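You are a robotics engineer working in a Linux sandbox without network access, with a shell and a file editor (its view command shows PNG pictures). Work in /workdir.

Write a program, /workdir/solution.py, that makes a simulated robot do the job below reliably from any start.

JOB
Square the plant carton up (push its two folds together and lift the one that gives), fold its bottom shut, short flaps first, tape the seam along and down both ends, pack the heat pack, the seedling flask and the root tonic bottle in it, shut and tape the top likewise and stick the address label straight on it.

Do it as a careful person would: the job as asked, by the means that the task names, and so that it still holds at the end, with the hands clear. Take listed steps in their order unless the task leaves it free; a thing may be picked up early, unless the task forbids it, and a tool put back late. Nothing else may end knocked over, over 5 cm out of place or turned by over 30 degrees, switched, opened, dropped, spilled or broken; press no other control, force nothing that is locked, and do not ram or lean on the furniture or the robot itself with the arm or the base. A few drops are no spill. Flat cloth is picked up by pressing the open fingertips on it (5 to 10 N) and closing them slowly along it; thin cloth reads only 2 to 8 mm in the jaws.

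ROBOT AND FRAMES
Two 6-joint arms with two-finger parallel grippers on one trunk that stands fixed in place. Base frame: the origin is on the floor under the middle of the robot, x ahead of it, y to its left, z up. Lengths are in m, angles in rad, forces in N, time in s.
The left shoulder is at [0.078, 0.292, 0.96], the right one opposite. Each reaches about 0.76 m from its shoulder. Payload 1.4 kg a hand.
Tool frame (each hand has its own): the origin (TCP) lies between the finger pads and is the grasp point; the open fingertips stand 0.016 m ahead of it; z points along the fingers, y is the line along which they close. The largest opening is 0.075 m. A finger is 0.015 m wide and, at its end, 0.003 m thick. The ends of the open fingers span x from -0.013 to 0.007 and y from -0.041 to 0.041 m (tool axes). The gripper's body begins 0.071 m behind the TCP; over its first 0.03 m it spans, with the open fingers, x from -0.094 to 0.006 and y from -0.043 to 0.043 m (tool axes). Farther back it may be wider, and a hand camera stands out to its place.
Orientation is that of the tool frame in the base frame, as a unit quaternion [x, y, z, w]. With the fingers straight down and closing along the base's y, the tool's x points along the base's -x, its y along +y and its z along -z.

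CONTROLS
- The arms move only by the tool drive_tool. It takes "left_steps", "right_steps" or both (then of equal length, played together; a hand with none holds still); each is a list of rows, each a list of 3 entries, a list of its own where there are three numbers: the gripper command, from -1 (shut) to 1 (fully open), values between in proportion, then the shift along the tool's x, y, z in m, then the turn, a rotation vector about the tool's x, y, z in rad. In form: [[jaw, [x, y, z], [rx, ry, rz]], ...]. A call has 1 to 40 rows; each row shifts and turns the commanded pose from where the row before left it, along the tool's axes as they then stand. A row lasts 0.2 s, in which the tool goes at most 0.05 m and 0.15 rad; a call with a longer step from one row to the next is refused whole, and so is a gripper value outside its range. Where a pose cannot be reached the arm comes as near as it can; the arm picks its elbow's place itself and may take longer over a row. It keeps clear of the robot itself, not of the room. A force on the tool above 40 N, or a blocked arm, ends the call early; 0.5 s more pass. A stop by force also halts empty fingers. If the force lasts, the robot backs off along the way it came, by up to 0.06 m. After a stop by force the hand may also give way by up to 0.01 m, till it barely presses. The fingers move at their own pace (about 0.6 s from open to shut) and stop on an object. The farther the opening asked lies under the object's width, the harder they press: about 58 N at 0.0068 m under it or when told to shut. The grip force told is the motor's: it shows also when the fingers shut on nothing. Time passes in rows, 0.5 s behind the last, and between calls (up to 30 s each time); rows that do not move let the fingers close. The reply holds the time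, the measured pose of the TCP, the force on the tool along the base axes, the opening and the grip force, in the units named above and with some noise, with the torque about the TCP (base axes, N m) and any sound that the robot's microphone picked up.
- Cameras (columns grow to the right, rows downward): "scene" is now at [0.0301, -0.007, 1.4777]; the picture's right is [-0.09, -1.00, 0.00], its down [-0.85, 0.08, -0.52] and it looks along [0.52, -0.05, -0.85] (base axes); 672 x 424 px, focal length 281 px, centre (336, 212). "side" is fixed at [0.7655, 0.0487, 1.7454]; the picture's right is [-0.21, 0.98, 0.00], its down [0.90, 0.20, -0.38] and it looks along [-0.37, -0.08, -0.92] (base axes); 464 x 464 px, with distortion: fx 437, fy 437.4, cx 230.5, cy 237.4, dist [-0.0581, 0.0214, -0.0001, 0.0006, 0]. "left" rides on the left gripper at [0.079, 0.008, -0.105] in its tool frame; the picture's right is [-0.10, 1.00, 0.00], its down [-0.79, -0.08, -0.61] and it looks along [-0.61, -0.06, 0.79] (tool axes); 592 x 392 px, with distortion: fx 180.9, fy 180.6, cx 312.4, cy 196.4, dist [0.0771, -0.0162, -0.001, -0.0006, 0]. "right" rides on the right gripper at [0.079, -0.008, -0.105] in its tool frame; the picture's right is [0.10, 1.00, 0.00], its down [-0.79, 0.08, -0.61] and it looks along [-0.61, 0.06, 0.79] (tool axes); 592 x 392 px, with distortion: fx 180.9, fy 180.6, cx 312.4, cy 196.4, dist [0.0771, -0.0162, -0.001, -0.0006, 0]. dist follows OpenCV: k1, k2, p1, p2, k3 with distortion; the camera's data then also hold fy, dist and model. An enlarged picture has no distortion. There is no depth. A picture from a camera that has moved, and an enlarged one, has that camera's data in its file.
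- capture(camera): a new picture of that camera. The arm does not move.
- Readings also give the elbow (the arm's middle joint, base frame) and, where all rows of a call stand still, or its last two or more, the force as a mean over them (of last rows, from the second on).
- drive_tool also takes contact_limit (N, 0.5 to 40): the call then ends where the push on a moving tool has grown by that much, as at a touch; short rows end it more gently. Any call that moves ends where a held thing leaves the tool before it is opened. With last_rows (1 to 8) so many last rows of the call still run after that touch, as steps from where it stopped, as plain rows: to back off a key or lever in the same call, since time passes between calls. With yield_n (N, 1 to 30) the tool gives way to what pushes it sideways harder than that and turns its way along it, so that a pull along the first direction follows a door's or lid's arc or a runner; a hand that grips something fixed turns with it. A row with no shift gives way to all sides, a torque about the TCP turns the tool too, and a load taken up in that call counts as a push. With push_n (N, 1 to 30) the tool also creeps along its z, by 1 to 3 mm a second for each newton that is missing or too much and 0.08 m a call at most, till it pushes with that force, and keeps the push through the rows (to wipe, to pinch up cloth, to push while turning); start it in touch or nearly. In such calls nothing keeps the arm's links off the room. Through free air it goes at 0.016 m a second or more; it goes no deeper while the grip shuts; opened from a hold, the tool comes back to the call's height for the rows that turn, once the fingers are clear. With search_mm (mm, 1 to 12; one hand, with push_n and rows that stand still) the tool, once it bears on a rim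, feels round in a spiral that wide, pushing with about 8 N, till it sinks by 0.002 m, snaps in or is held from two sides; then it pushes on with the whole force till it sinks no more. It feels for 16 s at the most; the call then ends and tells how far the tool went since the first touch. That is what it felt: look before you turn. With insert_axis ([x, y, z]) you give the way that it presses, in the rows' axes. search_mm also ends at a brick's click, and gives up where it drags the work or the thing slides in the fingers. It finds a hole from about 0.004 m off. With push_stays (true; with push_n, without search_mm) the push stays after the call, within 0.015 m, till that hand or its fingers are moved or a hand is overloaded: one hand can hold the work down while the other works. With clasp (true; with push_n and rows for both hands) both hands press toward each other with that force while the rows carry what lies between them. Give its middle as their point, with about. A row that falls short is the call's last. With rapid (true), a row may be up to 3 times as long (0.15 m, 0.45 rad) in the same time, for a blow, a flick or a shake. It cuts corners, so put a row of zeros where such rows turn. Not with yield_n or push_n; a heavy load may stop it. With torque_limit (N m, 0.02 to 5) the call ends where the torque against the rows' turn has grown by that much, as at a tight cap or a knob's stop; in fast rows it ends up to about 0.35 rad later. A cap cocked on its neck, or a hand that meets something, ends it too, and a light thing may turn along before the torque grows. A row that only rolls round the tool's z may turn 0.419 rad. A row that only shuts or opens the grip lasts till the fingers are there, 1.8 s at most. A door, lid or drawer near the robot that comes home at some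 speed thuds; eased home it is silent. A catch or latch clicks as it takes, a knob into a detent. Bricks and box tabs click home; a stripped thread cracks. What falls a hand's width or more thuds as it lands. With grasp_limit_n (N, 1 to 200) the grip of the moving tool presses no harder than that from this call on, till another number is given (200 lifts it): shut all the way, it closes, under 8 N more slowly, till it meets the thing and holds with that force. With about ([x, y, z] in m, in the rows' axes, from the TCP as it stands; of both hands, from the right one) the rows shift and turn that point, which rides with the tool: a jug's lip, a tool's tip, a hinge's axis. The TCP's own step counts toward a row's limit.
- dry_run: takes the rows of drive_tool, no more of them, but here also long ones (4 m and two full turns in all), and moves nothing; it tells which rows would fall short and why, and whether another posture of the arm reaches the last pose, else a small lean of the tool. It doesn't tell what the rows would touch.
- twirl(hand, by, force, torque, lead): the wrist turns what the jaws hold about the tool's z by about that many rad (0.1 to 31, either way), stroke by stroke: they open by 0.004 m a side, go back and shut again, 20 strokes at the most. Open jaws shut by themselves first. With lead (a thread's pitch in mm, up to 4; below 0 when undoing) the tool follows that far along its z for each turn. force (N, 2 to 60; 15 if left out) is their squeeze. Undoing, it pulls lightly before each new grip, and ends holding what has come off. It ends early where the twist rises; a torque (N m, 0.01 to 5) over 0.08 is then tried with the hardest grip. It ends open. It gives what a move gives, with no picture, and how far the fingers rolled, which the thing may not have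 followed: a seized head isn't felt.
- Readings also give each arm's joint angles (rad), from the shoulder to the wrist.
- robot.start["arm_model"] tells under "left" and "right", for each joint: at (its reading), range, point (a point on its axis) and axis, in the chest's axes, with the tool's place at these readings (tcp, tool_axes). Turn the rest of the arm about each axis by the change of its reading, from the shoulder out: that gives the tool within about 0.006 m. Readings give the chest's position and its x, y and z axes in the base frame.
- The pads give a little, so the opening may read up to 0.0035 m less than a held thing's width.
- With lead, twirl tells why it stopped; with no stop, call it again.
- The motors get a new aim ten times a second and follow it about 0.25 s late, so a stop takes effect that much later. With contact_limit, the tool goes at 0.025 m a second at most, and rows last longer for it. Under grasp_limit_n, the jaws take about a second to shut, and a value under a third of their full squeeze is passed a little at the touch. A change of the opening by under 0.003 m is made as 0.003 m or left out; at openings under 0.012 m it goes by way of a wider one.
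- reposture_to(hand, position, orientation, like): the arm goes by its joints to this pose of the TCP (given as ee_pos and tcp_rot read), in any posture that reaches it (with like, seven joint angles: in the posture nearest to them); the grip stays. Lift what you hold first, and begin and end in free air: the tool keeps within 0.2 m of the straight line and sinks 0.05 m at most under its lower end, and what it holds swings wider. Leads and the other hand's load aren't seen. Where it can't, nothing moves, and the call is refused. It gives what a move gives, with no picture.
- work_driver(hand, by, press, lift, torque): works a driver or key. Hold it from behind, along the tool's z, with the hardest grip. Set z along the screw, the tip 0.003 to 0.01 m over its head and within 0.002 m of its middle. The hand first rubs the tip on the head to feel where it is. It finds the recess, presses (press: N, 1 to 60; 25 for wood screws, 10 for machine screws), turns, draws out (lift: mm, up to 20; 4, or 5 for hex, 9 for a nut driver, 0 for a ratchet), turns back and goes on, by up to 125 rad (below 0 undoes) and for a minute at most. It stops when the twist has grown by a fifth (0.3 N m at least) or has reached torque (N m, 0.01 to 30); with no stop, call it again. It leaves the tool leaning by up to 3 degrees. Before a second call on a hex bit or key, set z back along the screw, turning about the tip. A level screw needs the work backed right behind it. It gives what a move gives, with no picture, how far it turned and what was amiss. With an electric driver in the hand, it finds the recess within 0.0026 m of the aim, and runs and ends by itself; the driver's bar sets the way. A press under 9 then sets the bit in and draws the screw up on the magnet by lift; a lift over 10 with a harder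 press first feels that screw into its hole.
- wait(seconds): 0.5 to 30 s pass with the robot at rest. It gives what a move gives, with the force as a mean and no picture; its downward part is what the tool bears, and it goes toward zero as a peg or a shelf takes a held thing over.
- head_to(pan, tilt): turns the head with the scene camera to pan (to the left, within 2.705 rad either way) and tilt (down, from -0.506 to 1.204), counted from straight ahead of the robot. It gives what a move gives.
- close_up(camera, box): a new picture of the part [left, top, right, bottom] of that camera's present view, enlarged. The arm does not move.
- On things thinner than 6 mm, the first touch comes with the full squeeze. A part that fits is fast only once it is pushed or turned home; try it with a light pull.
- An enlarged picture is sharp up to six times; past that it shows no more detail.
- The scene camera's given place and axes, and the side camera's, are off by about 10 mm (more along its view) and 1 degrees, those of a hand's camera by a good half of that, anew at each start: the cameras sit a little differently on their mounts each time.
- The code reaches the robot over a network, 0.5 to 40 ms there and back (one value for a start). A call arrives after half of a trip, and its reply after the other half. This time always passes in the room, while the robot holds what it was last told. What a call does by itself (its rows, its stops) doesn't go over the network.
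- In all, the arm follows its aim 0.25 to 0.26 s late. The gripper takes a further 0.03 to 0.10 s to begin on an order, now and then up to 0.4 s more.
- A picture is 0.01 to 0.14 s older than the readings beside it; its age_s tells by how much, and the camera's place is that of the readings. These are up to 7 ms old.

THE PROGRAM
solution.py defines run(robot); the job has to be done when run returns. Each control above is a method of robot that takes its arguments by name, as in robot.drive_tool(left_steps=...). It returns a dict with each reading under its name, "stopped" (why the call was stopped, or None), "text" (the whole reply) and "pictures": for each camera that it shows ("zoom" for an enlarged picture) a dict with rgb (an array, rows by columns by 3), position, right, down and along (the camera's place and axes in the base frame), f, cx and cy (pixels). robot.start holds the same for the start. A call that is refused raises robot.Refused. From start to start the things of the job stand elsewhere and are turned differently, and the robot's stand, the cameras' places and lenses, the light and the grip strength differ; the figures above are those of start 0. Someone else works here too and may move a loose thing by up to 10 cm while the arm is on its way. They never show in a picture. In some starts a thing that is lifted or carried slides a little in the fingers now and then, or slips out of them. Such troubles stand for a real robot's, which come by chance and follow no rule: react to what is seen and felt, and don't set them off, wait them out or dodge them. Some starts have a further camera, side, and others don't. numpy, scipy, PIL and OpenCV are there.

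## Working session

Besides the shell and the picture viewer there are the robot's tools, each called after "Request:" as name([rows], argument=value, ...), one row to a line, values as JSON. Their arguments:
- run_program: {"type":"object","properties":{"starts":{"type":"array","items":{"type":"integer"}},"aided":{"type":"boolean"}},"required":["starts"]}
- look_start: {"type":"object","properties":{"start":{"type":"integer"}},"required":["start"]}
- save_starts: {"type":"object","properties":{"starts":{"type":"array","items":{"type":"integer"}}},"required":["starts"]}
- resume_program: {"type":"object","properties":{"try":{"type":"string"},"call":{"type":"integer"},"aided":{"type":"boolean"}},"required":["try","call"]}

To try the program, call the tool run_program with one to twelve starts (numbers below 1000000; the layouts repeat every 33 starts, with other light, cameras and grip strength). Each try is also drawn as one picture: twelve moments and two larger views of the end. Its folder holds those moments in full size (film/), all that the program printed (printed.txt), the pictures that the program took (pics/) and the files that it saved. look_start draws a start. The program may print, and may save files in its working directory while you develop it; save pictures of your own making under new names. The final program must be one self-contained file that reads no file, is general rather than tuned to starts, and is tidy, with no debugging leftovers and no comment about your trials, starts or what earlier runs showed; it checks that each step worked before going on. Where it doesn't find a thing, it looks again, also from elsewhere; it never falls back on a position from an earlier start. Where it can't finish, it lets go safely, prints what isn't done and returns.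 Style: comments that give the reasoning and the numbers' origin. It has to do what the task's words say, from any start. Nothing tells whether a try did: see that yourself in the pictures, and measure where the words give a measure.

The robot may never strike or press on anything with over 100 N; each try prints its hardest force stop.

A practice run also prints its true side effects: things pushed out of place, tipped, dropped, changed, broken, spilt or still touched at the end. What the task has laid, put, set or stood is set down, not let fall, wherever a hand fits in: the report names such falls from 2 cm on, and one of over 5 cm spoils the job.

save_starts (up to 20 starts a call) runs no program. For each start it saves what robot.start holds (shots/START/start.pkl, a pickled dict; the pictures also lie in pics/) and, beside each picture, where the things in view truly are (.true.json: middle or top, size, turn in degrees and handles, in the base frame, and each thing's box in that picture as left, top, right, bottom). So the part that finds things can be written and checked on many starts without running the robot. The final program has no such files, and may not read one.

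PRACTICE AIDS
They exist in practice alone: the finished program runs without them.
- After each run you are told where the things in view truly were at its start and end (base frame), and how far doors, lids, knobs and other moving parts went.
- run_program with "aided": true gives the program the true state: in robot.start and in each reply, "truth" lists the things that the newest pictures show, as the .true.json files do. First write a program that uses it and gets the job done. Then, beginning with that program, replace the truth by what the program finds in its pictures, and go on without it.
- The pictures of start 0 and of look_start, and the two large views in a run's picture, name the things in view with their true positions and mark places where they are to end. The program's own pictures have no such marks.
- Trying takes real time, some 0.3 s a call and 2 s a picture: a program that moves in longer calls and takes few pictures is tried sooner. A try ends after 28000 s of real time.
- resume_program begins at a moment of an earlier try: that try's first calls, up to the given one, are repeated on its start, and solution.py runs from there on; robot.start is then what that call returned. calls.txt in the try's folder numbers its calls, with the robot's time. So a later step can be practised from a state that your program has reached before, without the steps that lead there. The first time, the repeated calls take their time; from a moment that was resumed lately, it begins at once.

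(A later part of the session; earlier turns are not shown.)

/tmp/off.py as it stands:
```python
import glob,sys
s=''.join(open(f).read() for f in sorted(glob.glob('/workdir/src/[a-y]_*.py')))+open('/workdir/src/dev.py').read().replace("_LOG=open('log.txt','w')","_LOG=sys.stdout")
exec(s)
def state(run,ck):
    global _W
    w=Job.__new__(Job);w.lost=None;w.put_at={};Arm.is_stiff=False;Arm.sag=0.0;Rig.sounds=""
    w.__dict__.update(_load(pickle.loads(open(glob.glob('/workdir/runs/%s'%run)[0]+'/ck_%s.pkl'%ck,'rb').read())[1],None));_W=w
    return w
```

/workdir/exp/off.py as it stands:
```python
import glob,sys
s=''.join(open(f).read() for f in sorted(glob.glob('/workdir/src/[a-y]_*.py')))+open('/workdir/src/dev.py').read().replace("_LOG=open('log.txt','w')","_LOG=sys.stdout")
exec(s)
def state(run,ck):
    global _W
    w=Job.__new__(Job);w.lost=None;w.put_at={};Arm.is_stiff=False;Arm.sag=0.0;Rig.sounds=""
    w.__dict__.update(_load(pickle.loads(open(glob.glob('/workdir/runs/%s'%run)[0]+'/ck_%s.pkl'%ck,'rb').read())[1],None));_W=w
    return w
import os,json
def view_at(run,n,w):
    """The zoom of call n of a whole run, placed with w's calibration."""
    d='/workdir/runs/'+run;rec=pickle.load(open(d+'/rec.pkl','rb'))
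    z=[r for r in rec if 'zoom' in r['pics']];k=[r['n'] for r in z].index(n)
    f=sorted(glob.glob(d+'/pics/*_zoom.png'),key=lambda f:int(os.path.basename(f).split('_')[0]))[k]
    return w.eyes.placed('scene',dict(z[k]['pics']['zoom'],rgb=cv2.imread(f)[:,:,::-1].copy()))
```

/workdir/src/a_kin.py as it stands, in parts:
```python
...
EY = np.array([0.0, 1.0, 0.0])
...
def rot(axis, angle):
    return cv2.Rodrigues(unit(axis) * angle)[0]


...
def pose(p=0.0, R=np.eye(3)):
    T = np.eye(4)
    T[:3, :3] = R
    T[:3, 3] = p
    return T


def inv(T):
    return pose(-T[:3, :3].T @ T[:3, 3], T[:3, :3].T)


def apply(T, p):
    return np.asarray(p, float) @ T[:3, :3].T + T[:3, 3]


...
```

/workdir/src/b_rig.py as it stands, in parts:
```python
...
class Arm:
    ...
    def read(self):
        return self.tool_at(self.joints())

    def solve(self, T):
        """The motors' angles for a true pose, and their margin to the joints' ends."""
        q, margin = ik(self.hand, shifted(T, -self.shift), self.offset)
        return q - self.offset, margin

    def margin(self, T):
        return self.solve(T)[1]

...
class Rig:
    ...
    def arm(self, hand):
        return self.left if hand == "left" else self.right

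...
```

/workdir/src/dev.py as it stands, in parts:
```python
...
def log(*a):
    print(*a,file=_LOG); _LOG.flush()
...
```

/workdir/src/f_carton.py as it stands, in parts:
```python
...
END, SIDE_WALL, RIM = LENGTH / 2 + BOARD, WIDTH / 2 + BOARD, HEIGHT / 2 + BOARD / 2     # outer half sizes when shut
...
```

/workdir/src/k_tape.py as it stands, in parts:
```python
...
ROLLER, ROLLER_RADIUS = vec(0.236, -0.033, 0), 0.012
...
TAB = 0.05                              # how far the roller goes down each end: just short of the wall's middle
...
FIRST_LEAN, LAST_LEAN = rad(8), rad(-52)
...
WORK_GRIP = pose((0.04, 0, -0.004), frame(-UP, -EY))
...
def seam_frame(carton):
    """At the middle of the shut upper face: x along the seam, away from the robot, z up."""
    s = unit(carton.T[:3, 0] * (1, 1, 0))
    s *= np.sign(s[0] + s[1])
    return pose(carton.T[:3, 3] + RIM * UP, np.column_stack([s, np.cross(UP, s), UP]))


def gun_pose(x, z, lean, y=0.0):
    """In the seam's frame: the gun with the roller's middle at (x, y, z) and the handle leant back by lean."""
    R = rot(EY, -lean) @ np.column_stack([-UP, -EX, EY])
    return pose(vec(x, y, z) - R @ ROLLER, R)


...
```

View /tmp/a.png

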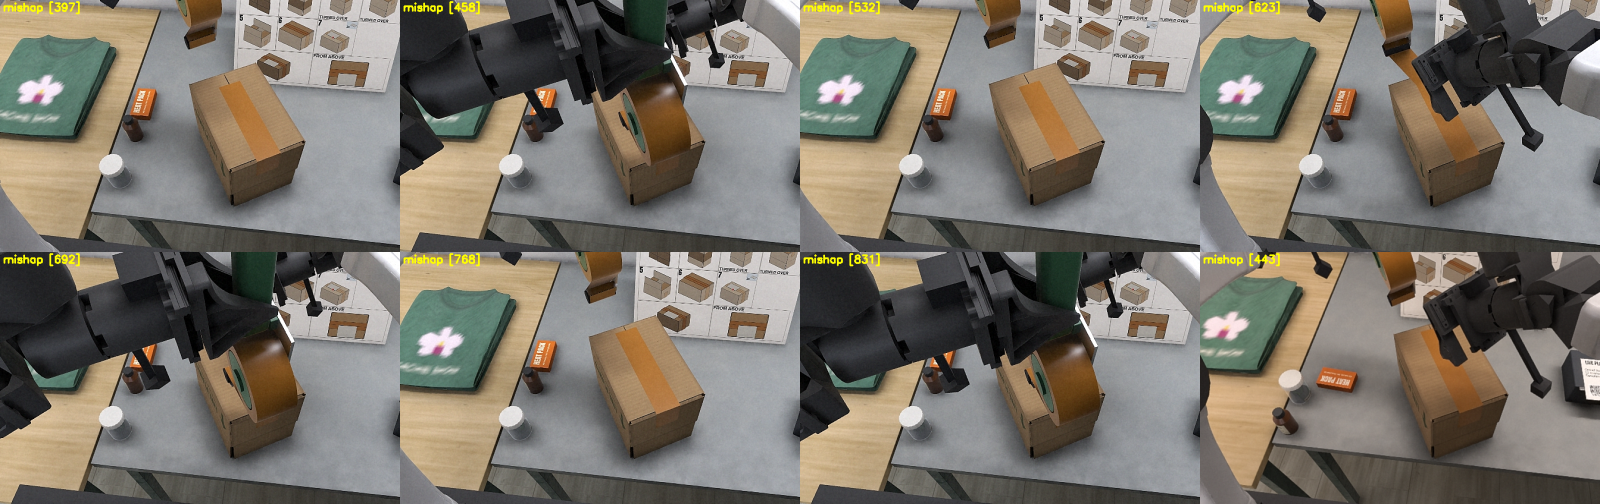

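```bash
cd /workdir && cat > /tmp/t5.py <<'E'
import glob,re,numpy as np
rows=[]
for d in sorted(glob.glob('/workdir/runs/17[345]_start*'))+sorted(glob.glob('/workdir/runs/167_start*')):
    L=open(d+'/log.txt').read().split('\n');cur=None;out=[]
    for l in L:
        if '] grip [' in l:
            v=[float(x) for x in re.findall(r'-?\d+\.\d*(?:e-?\d+)?',l.split('grip')[1])];cur=dict(g=v,st=[],r=[]);out.append(cur)
        elif '] steer' in l and cur is not None:
            v=[float(x) for x in re.findall(r'-?\d+\.\d*(?:e-?\d+)?',l.split('steer')[1])];cur['st'].append(v[:8]+['rip' in l])
        elif '] rips' in l: cur['r'].append(int(l.split()[-1]))
    s=''
    for c in out:
        a=np.array(c['st'],float)
        if len(a)<5: continue
        first=int(np.argmax(a[:,8])) 
        top=a[(a[:,4]==-8)&(a[:,2]<0.1)]
        s+=' | f%d w%.1f z%s r%s'%(first,(a[4,5]-a[4,0])*1000,'%.1f'%(1000*top[:,7].mean()) if len(top) else '-',''.join(map(str,c['r'])))
    print(d[-3:],s)
E
python3 /tmp/t5.py | cut -c1-200; grep -n -A22 "def loaded\|def move(" src/b_rig.py | head -70
```

```text
319  | f3 w3.2 z10.0 r572 | f3 w3.4 z9.6 r572
320  | f3 w3.5 z9.9 r572 | f2 w3.7 z9.7 r582
321  | f2 w3.3 z8.1 r562 | f2 w3.8 z7.7 r572
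322  | f3 w3.3 z8.8 r572 | f3 w4.0 z7.8 r572
323  | f2 w3.2 z7.3 r672 | f1 w4.0 z7.1 r572
324  | f3 w3.5 z8.8 r572 | f2 w4.1 z8.0 r672
326  | f2 w4.3 z9.4 r572 | f2 w3.9 z8.4 r562
327  | f3 w3.8 z9.6 r582 | f2 w4.0 z9.1 r673
328  | f3 w3.2 z8.7 r572 | f2 w3.4 z8.6 r662
329  | f2 w2.6 z8.7 r572 | f2 w2.9 z8.6 r562
330  | f2 w3.7 z6.0 r582 | f2 w3.8 z5.5 r572
331  | f3 w3.7 z8.8 r572 | f3 w3.3 z8.7 r573
332  | f2 w4.6 z6.2 r583 | f2 w3.2 z5.0 r563
333  | f2 w2.6 z7.6 r573 | f1 w2.9 z7.1 r563
334  | f2 w3.8 z6.7 r572 | f2 w4.4 z6.4 r572
335  | f2 w4.1 z5.9 r673 | f2 w3.8 z6.7 r583
336  | f2 w4.0 z11.2 r572 | f3 w4.6 z11.1 r572
337  | f2 w2.9 z7.9 r562 | f2 w3.7 z7.8 r582
338  | f3 w3.1 z3.4 r673 | f3 w5.2 z3.5 r463
339  | f3 w3.5 z7.3 r582 | f3 w3.8 z6.0 r582
340  | f2 w3.7 z5.7 r672 | f3 w4.8 z4.9 r672
341  | f3 w2.6 z8.7 r582 | f2 w3.5 z8.4 r562
342  | f2 w3.3 z8.7 r573 | f2 w3.2 z7.6 r683
343  | f3 w3.2 z7.1 r572 | f2 w3.2 z6.9 r573
344  | f2 w9.0 z9.3 r582 | f3 w3.4 z9.0 r562
345  | f2 w3.4 z10.2 r572 | f2 w3.2 z10.0 r682
346  | f0 w3.4 z10.4 r663
347  | f2 w3.7 z7.9 r562 | f2 w2.4 z7.2 r683
348  | f3 w3.4 z3.7 r672 | f2 w3.9 z2.9 r573
349  | f2 w4.6 z7.7 r572 | f2 w3.0 z7.1 r672
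350  | f2 w4.5 z9.2 r572 | f2 w3.6 z8.7 r572
351  | f2 w4.3 z7.7 r562
352  | f2 w2.4 z8.9 r582 | f2 w3.3 z8.1 r582
353  | f0 w4.1 z9.9 r582 | f3 w3.6 z10.2 r572
354  | f4 w4.2 z11.5 r470 | f2 w3.5 z9.4 r582 | f2 w4.1 z- r6 | f3 w4.6 z9.1 r672
355  | f2 w3.7 z4.8 r53 | f11 w3.3 z- r1 | f3 w3.3 z4.5 r50 | f3 w4.2 z4.7 r560 | f11 w3.1 z- r1 | f3 w4.4 z4.9 r44 | f12 w2.8 z- r1
307 
308 
309 
310  | f2 w3.6 z9.4 r582 | f3 w2.9 z9.4 r582
311  | f2 w4.7 z7.5 r572 | f2 w3.8 z6.3 r572
312  | f1 w2.6 z9.1 r683 | f2 w3.8 z9.1 r582
313  | f2 w3.1 z6.5 r573 | f2 w2.8 z6.2 r673
314  | f2 w2.9 z11.3 r672 | f3 w2.8 z10.2 r573
315  | f1 w3.3 z5.1 r682 | f2 w4.1 z5.5 r572
316  | f3 w3.9 z11.4 r582 | f2 w3.5 z10.6 r582
317  | f2 w6.3 z11.0 r573 | f3 w3.6 z10.2 r582
318  | f3 w4.0 z9.4 r582 | f2 w3.6 z9.1 r572
132:    def move(self, *ways, step=0.03, turn=0.12, push=None, **options):
133-        """Along straight lines; the push (N, base axes) changes evenly to the one given, or to none."""
134-        return self.rig.play({self: through(self.aim, ways, step, turn)}, {self: push}, **options)
135-
136-    def move_by(self, d, **options):
137-        return self.move(shifted(self.aim, d), **options)
138-
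139-    def arc(self, T, start=None):
140-        """The path to T that is straight in the joints; unlike a straight line it never leaves their range."""
141-        a, b = self.solve(self.aim if start is None else start)[0], self.solve(T)[0]
142-        fine = [self.tool_at(a + (b - a) * s) for s in np.linspace(0, 1, 21)]
143-        worst = np.max([apart(A, B) for A, B in zip(fine, fine[1:])], axis=0)
144-        n = max(1, math.ceil(20 * max(worst[0] / 0.035, worst[1] / 0.11)))
145-        return [self.tool_at(a + (b - a) * (i + 1) / n) for i in range(n)]
146-
147-    def swing(self, T):
148-        return self.rig.play({self: self.arc(T)})
149-
150-    def grip(self, jaw, force=None):
151-        self.jaw = jaw
152-        options = {} if force is None else {"grasp_limit_n": force}
153-        self.rig.play({self: [self.aim]}, {self: self.push}, **options)
154-        return self.opening()
```

```bash
cd /workdir && cat >> /tmp/t5.py <<'E'
print('----')
import pickle
for d in sorted(glob.glob('/workdir/runs/17[345]_start*')):
    L=open(d+'/log.txt').read().split('\n');rec={r['n']:r for r in pickle.load(open(d+'/rec.pkl','rb'))};s=''
    cur=None;out=[]
    for l in L:
        if '] grip [' in l:
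            v=[float(x) for x in re.findall(r'-?\d+\.\d*(?:e-?\d+)?',l.split('grip')[1])];cur=dict(g=v,top=[],r=[]);out.append(cur)
        elif '] steer' in l and cur is not None:
            v=[float(x) for x in re.findall(r'-?\d+\.\d*(?:e-?\d+)?',l.split('steer')[1])]
            if v[4]==-8 and v[2]<0.1: cur['top'].append(int(l[1:l.index(']')]))
        elif '] rips' in l: cur['r'].append(int(l.split()[-1]))
    for c in out:
        if not c['top']: s+=' | lat %.0f r%s'%(c['g'][5]*1000,c['r']);continue
        r=rec[c['top'][0]];k=[k for k in r if 'reply' in k or k=='r']
        get=lambda r,key: r[key] if key in r else r[k[0]][key]
        try: F=np.mean([get(rec[n],'left_contact_force')[2] for n in c['top']]);G=get(r,'left_gripper_force');O=get(r,'left_opening')
        except Exception as e: print(r.keys());raise
        s+=' | lat %.0f F %.1f G %.0f o%.1f r%s'%(c['g'][5]*1000,F,G,O*1000,''.join(map(str,c['r'])))
    print(d[-3:],s)
E
python3 /tmp/t5.py | sed -n '/----/,$p' | cut -c1-250
```

```text
----
319  | lat -7 F 1.3 G 52 o21.9 r572 | lat -3 F 2.5 G 52 o21.9 r572
320  | lat -7 F 2.0 G 50 o21.8 r572 | lat -4 F 3.7 G 50 o21.8 r582
321  | lat 5 F 0.3 G 57 o21.7 r562 | lat 4 F 1.8 G 58 o21.7 r572
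322  | lat -5 F 1.7 G 58 o21.8 r572 | lat -9 F 2.3 G 58 o21.8 r572
323  | lat -15 F 0.6 G 57 o21.7 r672 | lat -9 F 1.7 G 57 o21.7 r572
324  | lat -3 F 1.7 G 59 o21.7 r572 | lat -2 F 3.4 G 59 o21.7 r672
326  | lat -3 F 1.4 G 50 o21.8 r572 | lat -3 F 3.1 G 50 o21.8 r562
327  | lat -9 F 1.4 G 54 o21.7 r582 | lat -2 F 2.4 G 54 o21.7 r673
328  | lat -4 F 0.7 G 57 o21.8 r572 | lat -7 F 3.2 G 57 o21.8 r662
329  | lat 1 F 0.8 G 55 o21.8 r572 | lat -1 F 2.5 G 55 o21.8 r562
330  | lat -0 F 0.8 G 58 o21.8 r582 | lat -3 F 2.3 G 58 o21.8 r572
331  | lat -11 F 0.4 G 52 o21.8 r572 | lat -9 F 2.2 G 52 o21.8 r573
332  | lat -4 F 0.4 G 54 o21.9 r583 | lat -1 F 2.2 G 54 o21.9 r563
333  | lat 2 F 0.9 G 57 o21.7 r573 | lat -5 F 2.8 G 57 o21.7 r563
334  | lat -0 F 0.8 G 60 o21.8 r572 | lat 4 F 1.9 G 59 o21.8 r572
335  | lat 4 F 0.9 G 55 o21.8 r673 | lat 1 F 1.9 G 56 o21.8 r583
336  | lat 2 F 2.0 G 55 o21.9 r572 | lat 2 F 3.1 G 55 o21.9 r572
337  | lat 2 F 0.9 G 57 o21.8 r562 | lat 1 F 1.3 G 57 o21.8 r582
338  | lat -2 F 0.3 G 56 o21.8 r673 | lat -3 F 1.2 G 55 o21.8 r463
339  | lat 8 F 1.7 G 50 o21.9 r582 | lat 3 F 1.7 G 50 o21.9 r582
340  | lat 2 F 0.4 G 56 o21.8 r672 | lat 2 F 1.8 G 56 o21.8 r672
341  | lat -2 F 2.0 G 54 o21.7 r582 | lat -5 F 2.7 G 54 o21.7 r562
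342  | lat -11 F 1.0 G 52 o21.7 r573 | lat 1 F 2.7 G 52 o21.7 r683
343  | lat 1 F 1.6 G 56 o21.7 r572 | lat -5 F 2.8 G 56 o21.7 r573
344  | lat -8 F 1.3 G 60 o21.9 r582 | lat -2 F 3.0 G 60 o21.9 r562
345  | lat 6 F 1.0 G 55 o21.7 r572 | lat 7 F 3.7 G 55 o21.7 r682
346  | lat -3 F 1.4 G 58 o21.7 r663
347  | lat 5 F 0.8 G 55 o21.8 r562 | lat 5 F 2.1 G 55 o21.8 r683
348  | lat 9 F 0.7 G 58 o21.8 r672 | lat 8 F 2.5 G 59 o21.8 r573
349  | lat -4 F 0.3 G 55 o21.9 r572 | lat -2 F 1.4 G 55 o21.9 r672
350  | lat -1 F 1.4 G 51 o21.8 r572 | lat 1 F 2.1 G 51 o21.8 r572
351  | lat -5 F 0.7 G 53 o21.8 r562
352  | lat -2 F 2.0 G 52 o21.6 r582 | lat -6 F 1.8 G 52 o21.6 r582
353  | lat -17 F 2.4 G 50 o21.8 r582 | lat -10 F 3.3 G 50 o21.8 r572
354  | lat 13 F 2.0 G 58 o21.7 r470 | lat -6 F 0.1 G 58 o21.7 r582 | lat -18 r[6] | lat -2 F 2.4 G 58 o21.7 r672
355  | lat 8 F 0.4 G 58 o21.9 r53 | lat 16 r[1] | lat 9 F 1.0 G 58 o21.9 r50 | lat 9 F 0.5 G 58 o21.9 r560 | lat 19 r[1] | lat 11 F 0.9 G 57 o21.9 r44 | lat 14 r[1]
```

```bash
cd /workdir && cat > /tmp/t6.py <<'E'
exec(open('/workdir/exp/off.py').read())
for run,ck in (('175_start355',7),('175_start354',7),('175_start354',16),('175_start348',7),('174_start336',7),('174_start336',16),('173_start329',7)):
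    w=state(run,ck);S=seam_frame(w.carton);arm=w.rig.left;s=''
    for tilt in (0,0.04,0.08,0.12,0.16):
        for sg in (1,-1):
            grip=pose(WORK_GRIP[:3,3]+(-0.006,0,-0.002),rot(EY,sg*tilt)@WORK_GRIP[:3,:3])
            lat=apply(WORK_GRIP@inv(grip),ROLLER)[2]
            if lat>0: break
        ms=[]
        for P in (gun_pose(END+0.012,-0.02,LAST_LEAN),gun_pose(-END-0.012,-TAB,FIRST_LEAN)):
            T=S@P@grip;ms.append((arm.margin(T),arm.solve(T)[0][2]))
        s+=' | %+.2f lat%2.0f m%.2f q%.2f n%.2f'%(sg*tilt,lat*1000,*ms[0],ms[1][0])
    print(run[-3:],ck,s)
E
python3 /tmp/t6.py; grep -n -A8 "def margin" src/*.py; grep -h "\] reach" runs/17[345]*/log.txt | awk '{printf "%.2f ",$3}'
```

```text
355 7  | +0.00 lat 2 m0.36 q1.08 n0.51 | +0.04 lat10 m0.39 q1.14 n0.47 | +0.08 lat18 m0.43 q1.20 n0.44 | +0.12 lat26 m0.47 q1.25 n0.41 | +0.16 lat34 m0.50 q1.30 n0.38
354 7  | +0.00 lat 2 m0.36 q1.06 n0.53 | +0.04 lat10 m0.40 q1.13 n0.50 | +0.08 lat18 m0.43 q1.19 n0.46 | +0.12 lat26 m0.47 q1.24 n0.43 | +0.16 lat34 m0.51 q1.29 n0.41
354 16  | +0.00 lat 2 m0.26 q0.91 n0.37 | +0.04 lat10 m0.32 q0.98 n0.35 | +0.08 lat18 m0.37 q1.04 n0.25 | +0.12 lat26 m0.43 q1.09 n0.15 | +0.16 lat34 m0.48 q1.14 n0.04
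348 7  | +0.00 lat 2 m0.41 q1.11 n0.52 | +0.04 lat10 m0.44 q1.18 n0.49 | +0.08 lat18 m0.48 q1.23 n0.45 | +0.12 lat26 m0.52 q1.29 n0.42 | +0.16 lat34 m0.55 q1.33 n0.39
336 7  | +0.00 lat 2 m0.38 q1.05 n0.50 | +0.04 lat10 m0.45 q1.12 n0.47 | +0.08 lat18 m0.50 q1.17 n0.44 | +0.12 lat26 m0.54 q1.23 n0.41 | +0.16 lat34 m0.58 q1.28 n0.38
336 16  | +0.00 lat 2 m0.33 q0.99 n0.37 | +0.04 lat10 m0.39 q1.06 n0.35 | +0.08 lat18 m0.44 q1.11 n0.28 | +0.12 lat26 m0.50 q1.16 n0.17 | +0.16 lat34 m0.55 q1.20 n0.07
329 7  | +0.00 lat 2 m0.40 q1.06 n0.51 | +0.04 lat10 m0.44 q1.12 n0.47 | +0.08 lat18 m0.47 q1.18 n0.44 | +0.12 lat26 m0.51 q1.24 n0.41 | +0.16 lat34 m0.55 q1.29 n0.38
src/b_rig.py:92:    def margin(self, T):
src/b_rig.py-93-        return self.solve(T)[1]
src/b_rig.py-94-
src/b_rig.py-95-    def set_offset(self, offset, shift):
src/b_rig.py-96-        q = self.solve(self.aim)[0]
src/b_rig.py-97-        self.offset, self.shift = offset, shift
src/b_rig.py-98-        self.aim = self.tool_at(q)
src/b_rig.py-99-
src/b_rig.py-100-    def opening(self):
0.44 0.45 0.38 0.35 0.37 0.32 0.39 0.27 0.40 0.28 0.40 0.36 0.37 0.37 0.45 0.31 0.37 0.31 0.41 0.21 0.26 0.24 0.38 0.20 0.39 0.39 0.34 0.36 0.41 0.32 0.42 0.37 0.33 0.33 0.39 0.35 0.39 0.39 0.36 0.28 0.34 0.25 0.43 0.30 0.33 0.24 0.44 0.33 0.35 0.30 0.31 0.28 0.42 0.38 0.33 0.45 0.45 0.43 0.22 0.41 0.29 0.42 0.46 0.45 0.40 0.35 0.46 0.34 0.33 0.34 0.40 0.44 0.41 0.39 0.44 0.42 0.43 
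```

```bash
cd /workdir && python3 - <<'E'
import json,glob
f=glob.glob('shots/3/pics/*scene*.true.json')[0]
t=json.load(open(f));t=t if isinstance(t,list) else t.get('things',t)
for o in t:
    if 'gun' in o.get('name',''): print(o)
E
cat md; grep -n -A8 "^def truth\|^def tt\|^def aided" src/dev.py; grep -h "   G " runs/148_start25[3-6]/log.txt | head -4; grep CKPT runs/175_start355/log.txt | tail -2
```

```text
{'name': 'green tape gun', 'centre': [0.494, 0.368, 0.769], 'size': [0.307, 0.125, 0.058], 'yaw': 0.0, 'tilt': 0, 'foot_top_z': [0.74, 0.798], 'handles': [[0.401, 0.351, 0.769]], 'box': [154, 168, 187, 265]}
#!/bin/bash
# ./md RUN START CKPT COUNT "tag tag" ["FOCUS,SPAN,CAMS"] : dev build that runs COUNT steps from a checkpoint with snapshots
cp exp/deb.py /tmp/deb.py
echo "COUNT=$4;TAGS='$5 mishap'.split()" >> /tmp/deb.py
[ -n "$6" ] && echo "FOCUS,SPAN,CAMS=$6" >> /tmp/deb.py
./mk /tmp/deb.py $1 $3 $2
24:def truth(rig,keys=None):
25-    for r in _REC[::-1]:
26-        if 'truth' in r['r']: return {t['name']:t for t in r['r']['truth']}
27-    return {t['name']:t for t in rig.robot.start['truth']}
28-def tr(rig,tag=''):
29-    t=truth(rig)
30-    c=t.get('plant carton',{})
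31-    log('   T',tag,c.get('centre'),c.get('yaw'),c.get('tilt'),{''.join(x[0] for x in k.split()[2:]).replace('bbf','Kb').replace('btf','Kt').replace('fbf','Fb').replace('ftf','Ft').replace('lbf','Lb').replace('ltf','Lt').replace('rbf','Rb').replace('rtf','Rt'):v['now'] for k,v in sorted(t.items()) if 'now' in v and 'plant carton' in k})
32-def dump():
--
94:def aided(w): return 'truth' in w.rig.robot.start or any('truth' in r['r'] for r in _REC)
95:def tt(w):
96-    if not aided(w): return
97-    t=truth(w.rig);tr(w.rig)
98-    log('   I',' '.join('%s %s y%.0f t%.0f;'%(n,np.round(t[k]['handles'][0] if n=='gun' else t[k]['centre'],3).tolist(),t[k]['yaw'],t[k].get('tilt',0)) for k,n in _NAMES.items() if k in t))
99-Failed=Mishap
100-from scipy.optimize import least_squares
101-def joints_of(hand, reading):
102-    s, r = SIDE[hand], reading
103-    return vec(-s * r[0], r[1], r[3], r[4], s * (r[5] - math.pi / 2), -s * r[6])
   G {'centre': [0.215, -0.024, 1.0], 'yaw': 34.0, 'tilt': 89, 'handles': [[0.219, -0.024, 1.095]]} tool [ 0.2312 -0.0225  1.0584]
   G {'centre': [0.252, -0.03, 0.926], 'yaw': 34.0, 'tilt': 89, 'handles': [[0.256, -0.029, 1.021]]} tool [ 0.2653 -0.0272  0.9836]
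   G {'centre': [0.211, -0.026, 0.997], 'yaw': 28.0, 'tilt': 90, 'handles': [[0.213, -0.026, 1.092]]} tool [ 0.2214 -0.0236  1.0604]
   G {'centre': [0.243, -0.022, 0.922], 'yaw': 34.0, 'tilt': 89, 'handles': [[0.245, -0.023, 1.017]]} tool [ 0.2518 -0.0206  0.9858]
CKPT 6 319
CKPT 7 341
```

```bash
cd /workdir && ls src && wc -l src/*.py && cat src/k_tape.py
```

```text
a_kin.py
b_rig.py
c_see.py
d_room.py
dev.py
e_cal.py
f_carton.py
f_things.py
g_job.py
g_look.py
h_hold.py
h_i_turn.py
h_square.py
head.txt
j_fold.py
k_tape.py
l_pack.py
m_label.py
x_job.py
z_run.py
   135 src/a_kin.py
   282 src/b_rig.py
   213 src/c_see.py
   101 src/d_room.py
   121 src/dev.py
   176 src/e_cal.py
   165 src/f_carton.py
   174 src/f_things.py
   124 src/g_job.py
   153 src/g_look.py
   235 src/h_hold.py
   114 src/h_i_turn.py
   268 src/h_square.py
   154 src/j_fold.py
   329 src/k_tape.py
   268 src/l_pack.py
   147 src/m_label.py
   155 src/x_job.py
    13 src/z_run.py
  3327 total


# --------------------------------------------------------------------- taping
# The gun's frame lies in its handle: x toward the roller, y toward the side of the roll, z along the roll's axis.
# It lays tape toward its -y, and the blade behind the roller bites when the handle is leant far back.

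ROLLER, ROLLER_RADIUS = vec(0.236, -0.033, 0), 0.012
GUN_WEIGHT, GUN_MIDDLE = 4.0, vec(0.115, 0.015, 0)
HANDLE_WIDTH = 0.022
GUN_LIFT = 0.05                         # its sagging head then clears the table by 2 cm
FINGER_EDGE = vec(0.005, 0, TIP)        # where sloping fingers touch a level face
# The tape takes from about 4.5 N on and drags with 1 N. Card slides at a quarter of its load, between hand and
# top alike, so the hand that holds the carton presses with as much as it can without counting as blocked.
WALL_PUSH, TOP_PUSH, DRAG, HOLD_PUSH = 5.7, 8.0, 1.1, 15.0
TAB = 0.05                              # how far the roller goes down each end: just short of the wall's middle
SPRUNG = rad(54)                        # where long flaps rest that have been pressed shut
FIRST_LEAN, LAST_LEAN = rad(8), rad(-52)
# The wrist cannot roll far enough to hold the gun upright in the grip in which it can take it from its place,
# so the gun is laid down crosswise and taken again with the hand turned round.
WORK_GRIP = pose((0.04, 0, -0.004), frame(-UP, -EY))
# In the other grips the wide side of the fingers faces the roll, and clears it only if they lean by 20 degrees.
CARRYING_GRIPS = [pose(WORK_GRIP[:3, 3], rot(EY, -rad(lean)) @ frame(-UP, EY)) for lean in (20, 27, 34, 41)]
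GUN_BALLS = np.array([(x, 0, 0, 0.017) for x in np.linspace(-0.045, 0.075, 6)] + [(*ROLL, 0.03)]
                     + [(*(ROLL + vec(0.044 * math.cos(a), 0.044 * math.sin(a), z)), 0.011)
                        for a in np.arange(14) * math.pi / 7 for z in (-0.018, 0.018)]
                     + [(x, y, z, 0.012) for x, y in (ROLLER[:2], (0.215, -0.018), (0.19, -0.02), (0.195, 0.005)) for z in (-0.016, 0.016)])
ROLL_FACE = [("green", disc(ROLL + 0.025 * UP, 0.037, 0.0), silhouette), ("tape", disc(ROLL + 0.025 * UP, 0.054, 0.0), silhouette)]


def seam_frame(carton):
    """At the middle of the shut upper face: x along the seam, away from the robot, z up."""
    s = unit(carton.T[:3, 0] * (1, 1, 0))
    s *= np.sign(s[0] + s[1])
    return pose(carton.T[:3, 3] + RIM * UP, np.column_stack([s, np.cross(UP, s), UP]))


def gun_pose(x, z, lean, y=0.0):
    """In the seam's frame: the gun with the roller's middle at (x, y, z) and the handle leant back by lean."""
    R = rot(EY, -lean) @ np.column_stack([-UP, -EX, EY])
    return pose(vec(x, y, z) - R @ ROLLER, R)


def hold_pose(x, heading, slope, z=0.0):
    """In the seam's frame: the open right hand with a fingertip on each long flap."""
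    return tip_pose(vec(x, 0, z), pointing(rad(heading), rad(slope), math.pi), FINGER_EDGE)


class Taping(Folding):
    """The left hand works the gun while the right hand holds the flaps down."""

    def take_gun(self, grip):
        arm = self.rig.left
        arm.jaw = OPEN
        T = self.reach_for("gun", arm, lambda: (lean_in(arm, shifted(self.places["gun"] @ grip, 0.08 * UP)), self.places["gun"] @ grip))
        arm.move(shifted(T, 0.035 * UP))
        self.close_in(arm, "gun", T)
        self.pick_up(arm, "gun", grip, HANDLE_WIDTH, 200)
        if self.gun_home is None:
            self.gun_home = self.taken[0]
        self.hold_gun(grip)
        arm.move(shifted(T, GUN_LIFT * UP))

    def hold_gun(self, grip):
        arm = self.rig.left
        self.taken, self.held["left"] = (self.taken[0], grip), placed_balls(inv(grip), GUN_BALLS)
        arm.weight, arm.weight_at, arm.push_at = GUN_WEIGHT, apply(inv(grip), GUN_MIDDLE), apply(inv(grip), ROLLER)

    def raise_gun(self):
        """Well above the standing items, for in a swing the soft wrist lets the gun's head trail by up to 0.1 m."""
        arm = self.rig.left
        arm.move(lean_in(arm, shifted(arm.aim, max(0.0, TABLE + 0.2 - arm.aim[2, 3]) * UP)))

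    def see_grip(self):
        """The work grip as it really is: the gun can slide and tilt between the pads, and its roll shows how far.

        A little droop is left as it is, for to right it would cost the arm its reach at the far end.
        """
        T, view = self.rig.left.read(), self.eyes.look("left")
        maps = colour_maps(view, plan_grid(0.3, 0.6, -0.2, 0.2, TABLE, 0.01))

        def gun(x):
            return T @ inv(pose(WORK_GRIP[:3, 3] + (x[0], 0, x[1]), rot(EY, x[2]) @ WORK_GRIP[:3, :3]))

        G, share = max((fit_parts(view, maps, ROLL_FACE, lambda x: gun(x + (slide, 0, tilt)), (0.01, 0.003, 0.1))
                        for slide in (0, -0.008, -0.016, 0.008) for tilt in (0, -0.08, -0.16, 0.08)), key=lambda fit: fit[1])
        note("grip", (inv(G) @ T)[:3, 3] - WORK_GRIP[:3, 3], "roller", apply(WORK_GRIP @ inv(T) @ G, ROLLER) - ROLLER, "share %.2f" % share)
        if DEBUG: DEBUG("grip")
        if share < 0.1:
            raise Mishap("the gun sits badly in the hand")
        grip = inv(G) @ T
        return turned(grip, ROLLER, EY, np.clip(rotvec(WORK_GRIP[:3, :3] @ grip[:3, :3].T)[1], 0, 0.11))

    def lay_gun(self, G, grip):
        """The heavy gun is carried no higher than it has to be."""
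        arm, T = self.rig.left, shifted(G @ grip, GUN_LIFT * UP)
        ways = [through(arm.aim, [shifted(blend(arm.aim, T, 0.5), (*d, 0)), T]) for d in
                ((0, 0), (-0.05, 0), (0, 0.05), (-0.08, -0.03), (-0.1, -0.08))] if arm.aim[2, 3] < T[2, 3] + 0.02 else []
        need = min(0.01, *(self.gap(arm, P, ("table",)) - 0.003 for P in (arm.aim, T)))
        way = next((way for way in ways if min(self.gap(arm, P, ("table",)) for P in way) > need), None)
        note("low way", way is not None)
        if way:
            self.rig.play({arm: way})
        else:
            self.raise_gun()
            self.travel(arm, lean_in(arm, shifted(G @ grip, 0.12 * UP)))
        arm.move(T, shifted(G @ grip, 0.02 * UP))
        arm.settle(0.002)
        arm.move(G @ grip, step=0.005)
        self.laid(arm, G)
        arm.ease()
        arm.grip(OPEN)
        arm.move(shifted(arm.aim, 0.035 * UP), lean_in(arm, shifted(arm.aim, 0.08 * UP)))

    def carry_gun(self, G):
        """Lay the gun at G, with the fingers as upright as the reach allows."""
        arm = self.rig.left
        grip = max(CARRYING_GRIPS, key=lambda grip: min(0.12, *(arm.margin(shifted(P @ grip, 0.04 * UP)) for P in (G, self.places["gun"]))))
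        self.take_gun(grip)
        self.lay_gun(G, grip)

    def crosswise(self):
        """A place for the gun on the free front of the bench, square to the arm and far to the left.

        It is best well in from the edge, so that the gun would stay on the bench if it slipped from the jaws.
        """
        arm, others, best = self.rig.left, [t for name, t in self.things.items() if name != "gun"], (-1.0, None)
        for x in self.table_edge + vec(-0.02, 0.005, 0.03, 0.055, 0.08):
            for y in self.bench_edge + np.arange(0.04, 0.22, 0.02):
                R = rot(UP, math.atan2(y + 0.09 - BASE_Y, x - 0.09 - BASE_X) - rad(95))
                G = pose(vec(x, y, TABLE) - R @ ROLL, R) @ STANCE["gun"]
                room = min(clearance(placed_balls(G, GUN_BALLS), others),
                           *(self.gap(arm, shifted(G @ grip, z * UP), ("arm", "gun", "table"), MAX_OPENING)
                             for grip in (WORK_GRIP, CARRYING_GRIPS[0]) for z in (0, 0.04)))
                best = max(best, (min(room, 0.025) + 0.03 * y - 0.02 * abs(x - self.table_edge - 0.03), G), key=lambda b: b[0])
        return best[1]

    def roller(self):
        """Where the roller's middle is in the seam's frame."""
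        arm = self.rig.left
        return apply(inv(self.seam) @ arm.read(), arm.push_at)

    def steer(self, x, z, lean, along, up, step=0.005):
        """Take the roller to (x, z) with this push, and keep it over the seam. Returns where it got to."""
        self.rig.left.move(self.seam @ gun_pose(x, z, lean, self.across) @ self.taken[1], step=step, turn=0.07,
                           push=self.seam[:3, :3] @ vec(along, 0, up))
        at = self.roller()
        self.across = np.clip(self.across - 0.6 * at[1], -0.015, 0.015)
        note("steer", vec(x, z, lean, along, up), at, self.rig.reply.get("heard"), self.rig.sounds.count("rip"))
        return at

    def expect_roller(self, is_on_track):
        if not is_on_track or abs(self.roller()[1]) > 0.018:
            raise Mishap("the roller has left the seam")

    def expect_tape(self, stretch, rips, may_end=False):
        """The tape rips off its roll audibly for every 2 cm that are laid, and it snaps if it is cut or left behind."""
        sounds, self.rig.sounds = self.rig.sounds, ""
        note("rips", stretch, sounds.count("rip"))
        laid = sounds[max(0, sounds.find("rip")):].split("snap")
        if laid[0].count("rip") < rips or len(laid) > 1 and not may_end:
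            raise Mishap("the tape did not take on the " + stretch)

    def shut_long_flaps(self):
        """Catch both sprung flaps from above. Near their free edges they take less force to hold down."""
        arm, S = self.rig.right, self.seam

        def at(z):      # steep fingers keep the camera, which hangs under the hand, off the flaps
            return lean_in(arm, S @ hold_pose(0.05, 10, 58, z), apply(S, (0.05, 0, z)))

        arm.jaw, arm.push_at = OPEN, FINGER_EDGE
        self.travel(arm, at(0.09))
        self.check_carton()
        arm.move(at(0.065))
        arm.settle()
        arm.move(at(0.042), step=0.006)
        across = 0.0        # a hand that strays sideways has too short a lever on one of the flaps
        for z, opening, force in ((0.03, 0.075, 7), (0.015, 0.075, 10), (0.006, 0.05, 12), (0.002, 0.045, 12.5), (0.002, 0.045, 13.5)):
            arm.jaw = jaw_for(opening)
            arm.move(shifted(at(z), across * S[:3, 1]), step=0.005, push=-force * UP)
            across = np.clip(across - 0.6 * self.holding_tips()[1], -0.008, 0.008)
            note("shutting", self.holding_tips())
        self.set_carton(with_flaps(self.carton, LONG_FLAPS, math.pi / 2))
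        self.rig.call("wait", seconds=SET_TIME)
        note("shut", self.holding_tips())
        if DEBUG: DEBUG("shut")
        if not -0.009 < self.holding_tips()[2] < 0.015:
            raise Mishap("the long flaps do not shut")

    def holding_tips(self):
        """Where the middle between the right hand's fingertips is in the seam's frame."""
        return apply(inv(self.seam) @ self.rig.right.read(), FINGER_EDGE)

    def hold_down(self, T):
        arm = self.rig.right
        arm.jaw, arm.push_at = OPEN, FINGER_EDGE
        self.travel(arm, shifted(T, 0.03 * UP))
        arm.settle(0.002)
        arm.move(T, step=0.008, push=-3 * UP)
        arm.move(T, push=-9 * UP)
        arm.move(T, push=-HOLD_PUSH * UP)

    def hold_aside(self):
        """Hold the flaps from the side, to make room for the gun. The swing there may drag the carton, so the seam is found anew."""
        arm, T = self.rig.right, self.seam @ hold_pose(0.05, 73, 22)
        if self.carton.flaps[self.carton.upper_end()][FRONT] > SPRUNG:
            self.hold_down(T)
        else:
            self.shut_long_flaps()
            arm.jaw = OPEN
            arm.move(T, turn=0.06, push=-11 * UP)
            arm.move(T, push=-HOLD_PUSH * UP)
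        note("held", self.holding_tips())
        off = self.see_carton()
        self.seam = seam_frame(self.carton)
        note("dragged", off, math.degrees(heading_of(self.carton)), self.holding_tips())
        if DEBUG: DEBUG("held")
        if off > 0.042 or self.holding_tips()[1] < -0.008:
            raise Mishap("the carton has slid along with the holding hand")

    def lift_hold(self, height=0.05):
        arm = self.rig.right
        arm.move(arm.aim, push=-4 * UP)
        arm.move(*(lean_in(arm, shifted(arm.aim, s * height * UP)) for s in (0.5, 1)), step=0.01)

    def tape_first_end(self):
        """Up the near wall and round its edge. The soft arm would spring past the edge, so the push is eased there."""
        r, lean = ROLLER_RADIUS, FIRST_LEAN
        self.across = 0.0
        aside, near = (self.seam @ gun_pose(-END - r - 0.02, -TAB, lean, y) for y in (0.04, 0))
        self.travel(self.rig.left, aside @ self.taken[1])       # the swing must keep well clear of the holding arm's elbow
        self.hold_gun(self.see_grip())
        reach = self.rig.left.margin(self.seam @ gun_pose(END + r, -0.02, LAST_LEAN) @ self.taken[1])
        note("reach", reach)
        if reach < 0:
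            raise Mishap("the gun would not reach the far end")
        self.rig.left.move(near @ self.taken[1])
        self.rig.left.settle(0.0015, 3)
        self.rig.sounds = ""
        self.steer(-END - r, -TAB, lean, 0, 0)
        wall = self.steer(-END - r, -TAB, lean, 2, 0)[0]
        self.steer(wall, -TAB, lean, 4, 0)
        self.steer(wall, -TAB, lean, WALL_PUSH, DRAG / 2)
        high = 0.0      # under the push the soft arm rides up the wall
        for z in (-0.036, -0.021, -0.008):
            at = self.steer(wall, z - high, lean, WALL_PUSH, DRAG)
            self.expect_roller(at[0] < wall + 0.022)
            high += at[2] - z
            if z < -0.03:       # a roller that starts on the other seam's tape begins a new strip as it leaves it
                self.rig.sounds = self.rig.sounds.split("snap")[-1]
        z, felt = -0.004 - high / 2, at[0] + r - 0.004
        wall = self.steer(wall, z, lean, 2, DRAG)[0]
        while self.steer(wall, z := z + 0.004, lean, 2, DRAG)[0] < wall + 0.008:
            self.expect_roller(z < 0.035)
        x = edge = wall + r - 0.004        # the grip gives
        while self.steer(x := max(x + 0.004, edge + 0.014), z, lean, DRAG / 2, DRAG)[0] < edge + 0.01:
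            self.expect_roller(x < edge + 0.035)
        for force in (1.5, 4, TOP_PUSH):
            self.expect_roller(self.steer(x, r, lean, DRAG / 2, -force)[2] > 0)
        self.steer(edge + 0.045, r, lean, DRAG / 2, -TOP_PUSH)
        self.expect_tape("near end", 3)
        return (felt + 0.003 - END) / 2     # the mean of the edge that was felt and the one that was seen

    def tape_top(self, edge):
        r = ROLLER_RADIUS
        self.lift_hold()
        self.park(self.rig.right)
        for s in np.arange(1, 6) / 5:
            lean = FIRST_LEAN + s * (LAST_LEAN - FIRST_LEAN)
            self.expect_roller(self.steer(edge + 0.04 + s * (2 * END - 0.07), r, lean, DRAG / 2, -TOP_PUSH, 0.008)[2] > -0.004)
        self.expect_tape("top", 6)
        self.hold_down(self.seam @ hold_pose(-0.04, 20, 45))

    def tape_last_end(self, edge):
        r, lean, x = ROLLER_RADIUS, LAST_LEAN, edge - 0.014
        self.steer(x, r, lean, DRAG / 2, -TOP_PUSH)
        top = max(0.004, self.steer(x, r, lean, DRAG / 2, -2.5)[2])
        while self.steer(x := x + 0.004, top, lean, DRAG / 2, -2.5)[2] > top - 0.009:
            self.expect_roller(x < edge + 0.04)
        z, x = -0.012, max(x - 0.004, edge + r)
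        while (at := self.steer(x, z, lean, -1, -DRAG / 2))[2] > -0.01:
            self.expect_roller((z := z - 0.004) > -0.032)
        sag, self.rig.sounds = max(0.0, z - at[2] - 0.004), ""
        wall = self.steer(x, z + sag, lean, -3, -DRAG / 2)[0]
        for z in (z, -0.035, -TAB):
            self.expect_roller(self.steer(wall, z + sag, lean, -WALL_PUSH, -DRAG / 2)[0] > wall - 0.015)
        self.steer(wall, -TAB, lean, 0, 0)
        self.expect_tape("far end", 2, may_end=True)
        self.taped.add(self.carton.upper_end())
        self.steer(wall + 0.02, -TAB + 0.01, rad(-42), 0, 0)
        self.steer(wall + 0.025, 0.06, rad(-25), 0, 0, 0.012)       # drawn away, the tape snaps off

    def break_off(self):
        """The gun leaves first, while the other hand still holds the carton against the tape's pull.

        It is righted as it rises, or its arm would be stretched too far to bear it. The holding hand
        then rises above the flaps, which may spring up after it.
        """
        left, right = self.rig.arms
        near = [arm for arm in self.rig.arms if self.things["carton"].gap(self.balls(arm, arm.read())) < 0.03]
        self.doubt_flaps()
        left.restart()
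        try:
            if left in near:
                out = self.seam[:3, :3] @ vec(0.015 * np.sign(self.roller()[0]), 0.008, 0.01)
                lean = math.asin((inv(self.seam) @ left.aim @ inv(self.taken[1]))[0, 0])
                T = turned(left.aim, apply(left.aim, left.push_at), self.seam[:3, 1], min(0.0, lean + rad(20)))
                left.move(shifted(left.aim, out), shifted(T, out + self.seam[:3, :3] @ vec(0, 0.05, 0.11)), step=0.012)
        finally:
            if right in near:
                self.lift_hold(0.1)

    def doubt_flaps(self):
        """Flaps that have been pressed shut spring up again, unless a little tape has taken on them."""
        end = self.carton.upper_end()
        if end not in self.taped and self.carton.flaps[end][FRONT] >= SPRUNG:
            self.set_carton(*(with_flaps(self.carton, LONG_FLAPS, angle) for angle in (SPRUNG, math.pi / 2)))

    def tape_seam(self):
        self.seam = seam_frame(self.carton)
        try:
            self.hold_aside()
            edge = self.tape_first_end()
            self.tape_top(edge)
            self.tape_last_end(edge + 2 * END)
        except Mishap:
            self.break_off()
            raise
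        self.lift_hold()
        self.park(self.rig.right)
```

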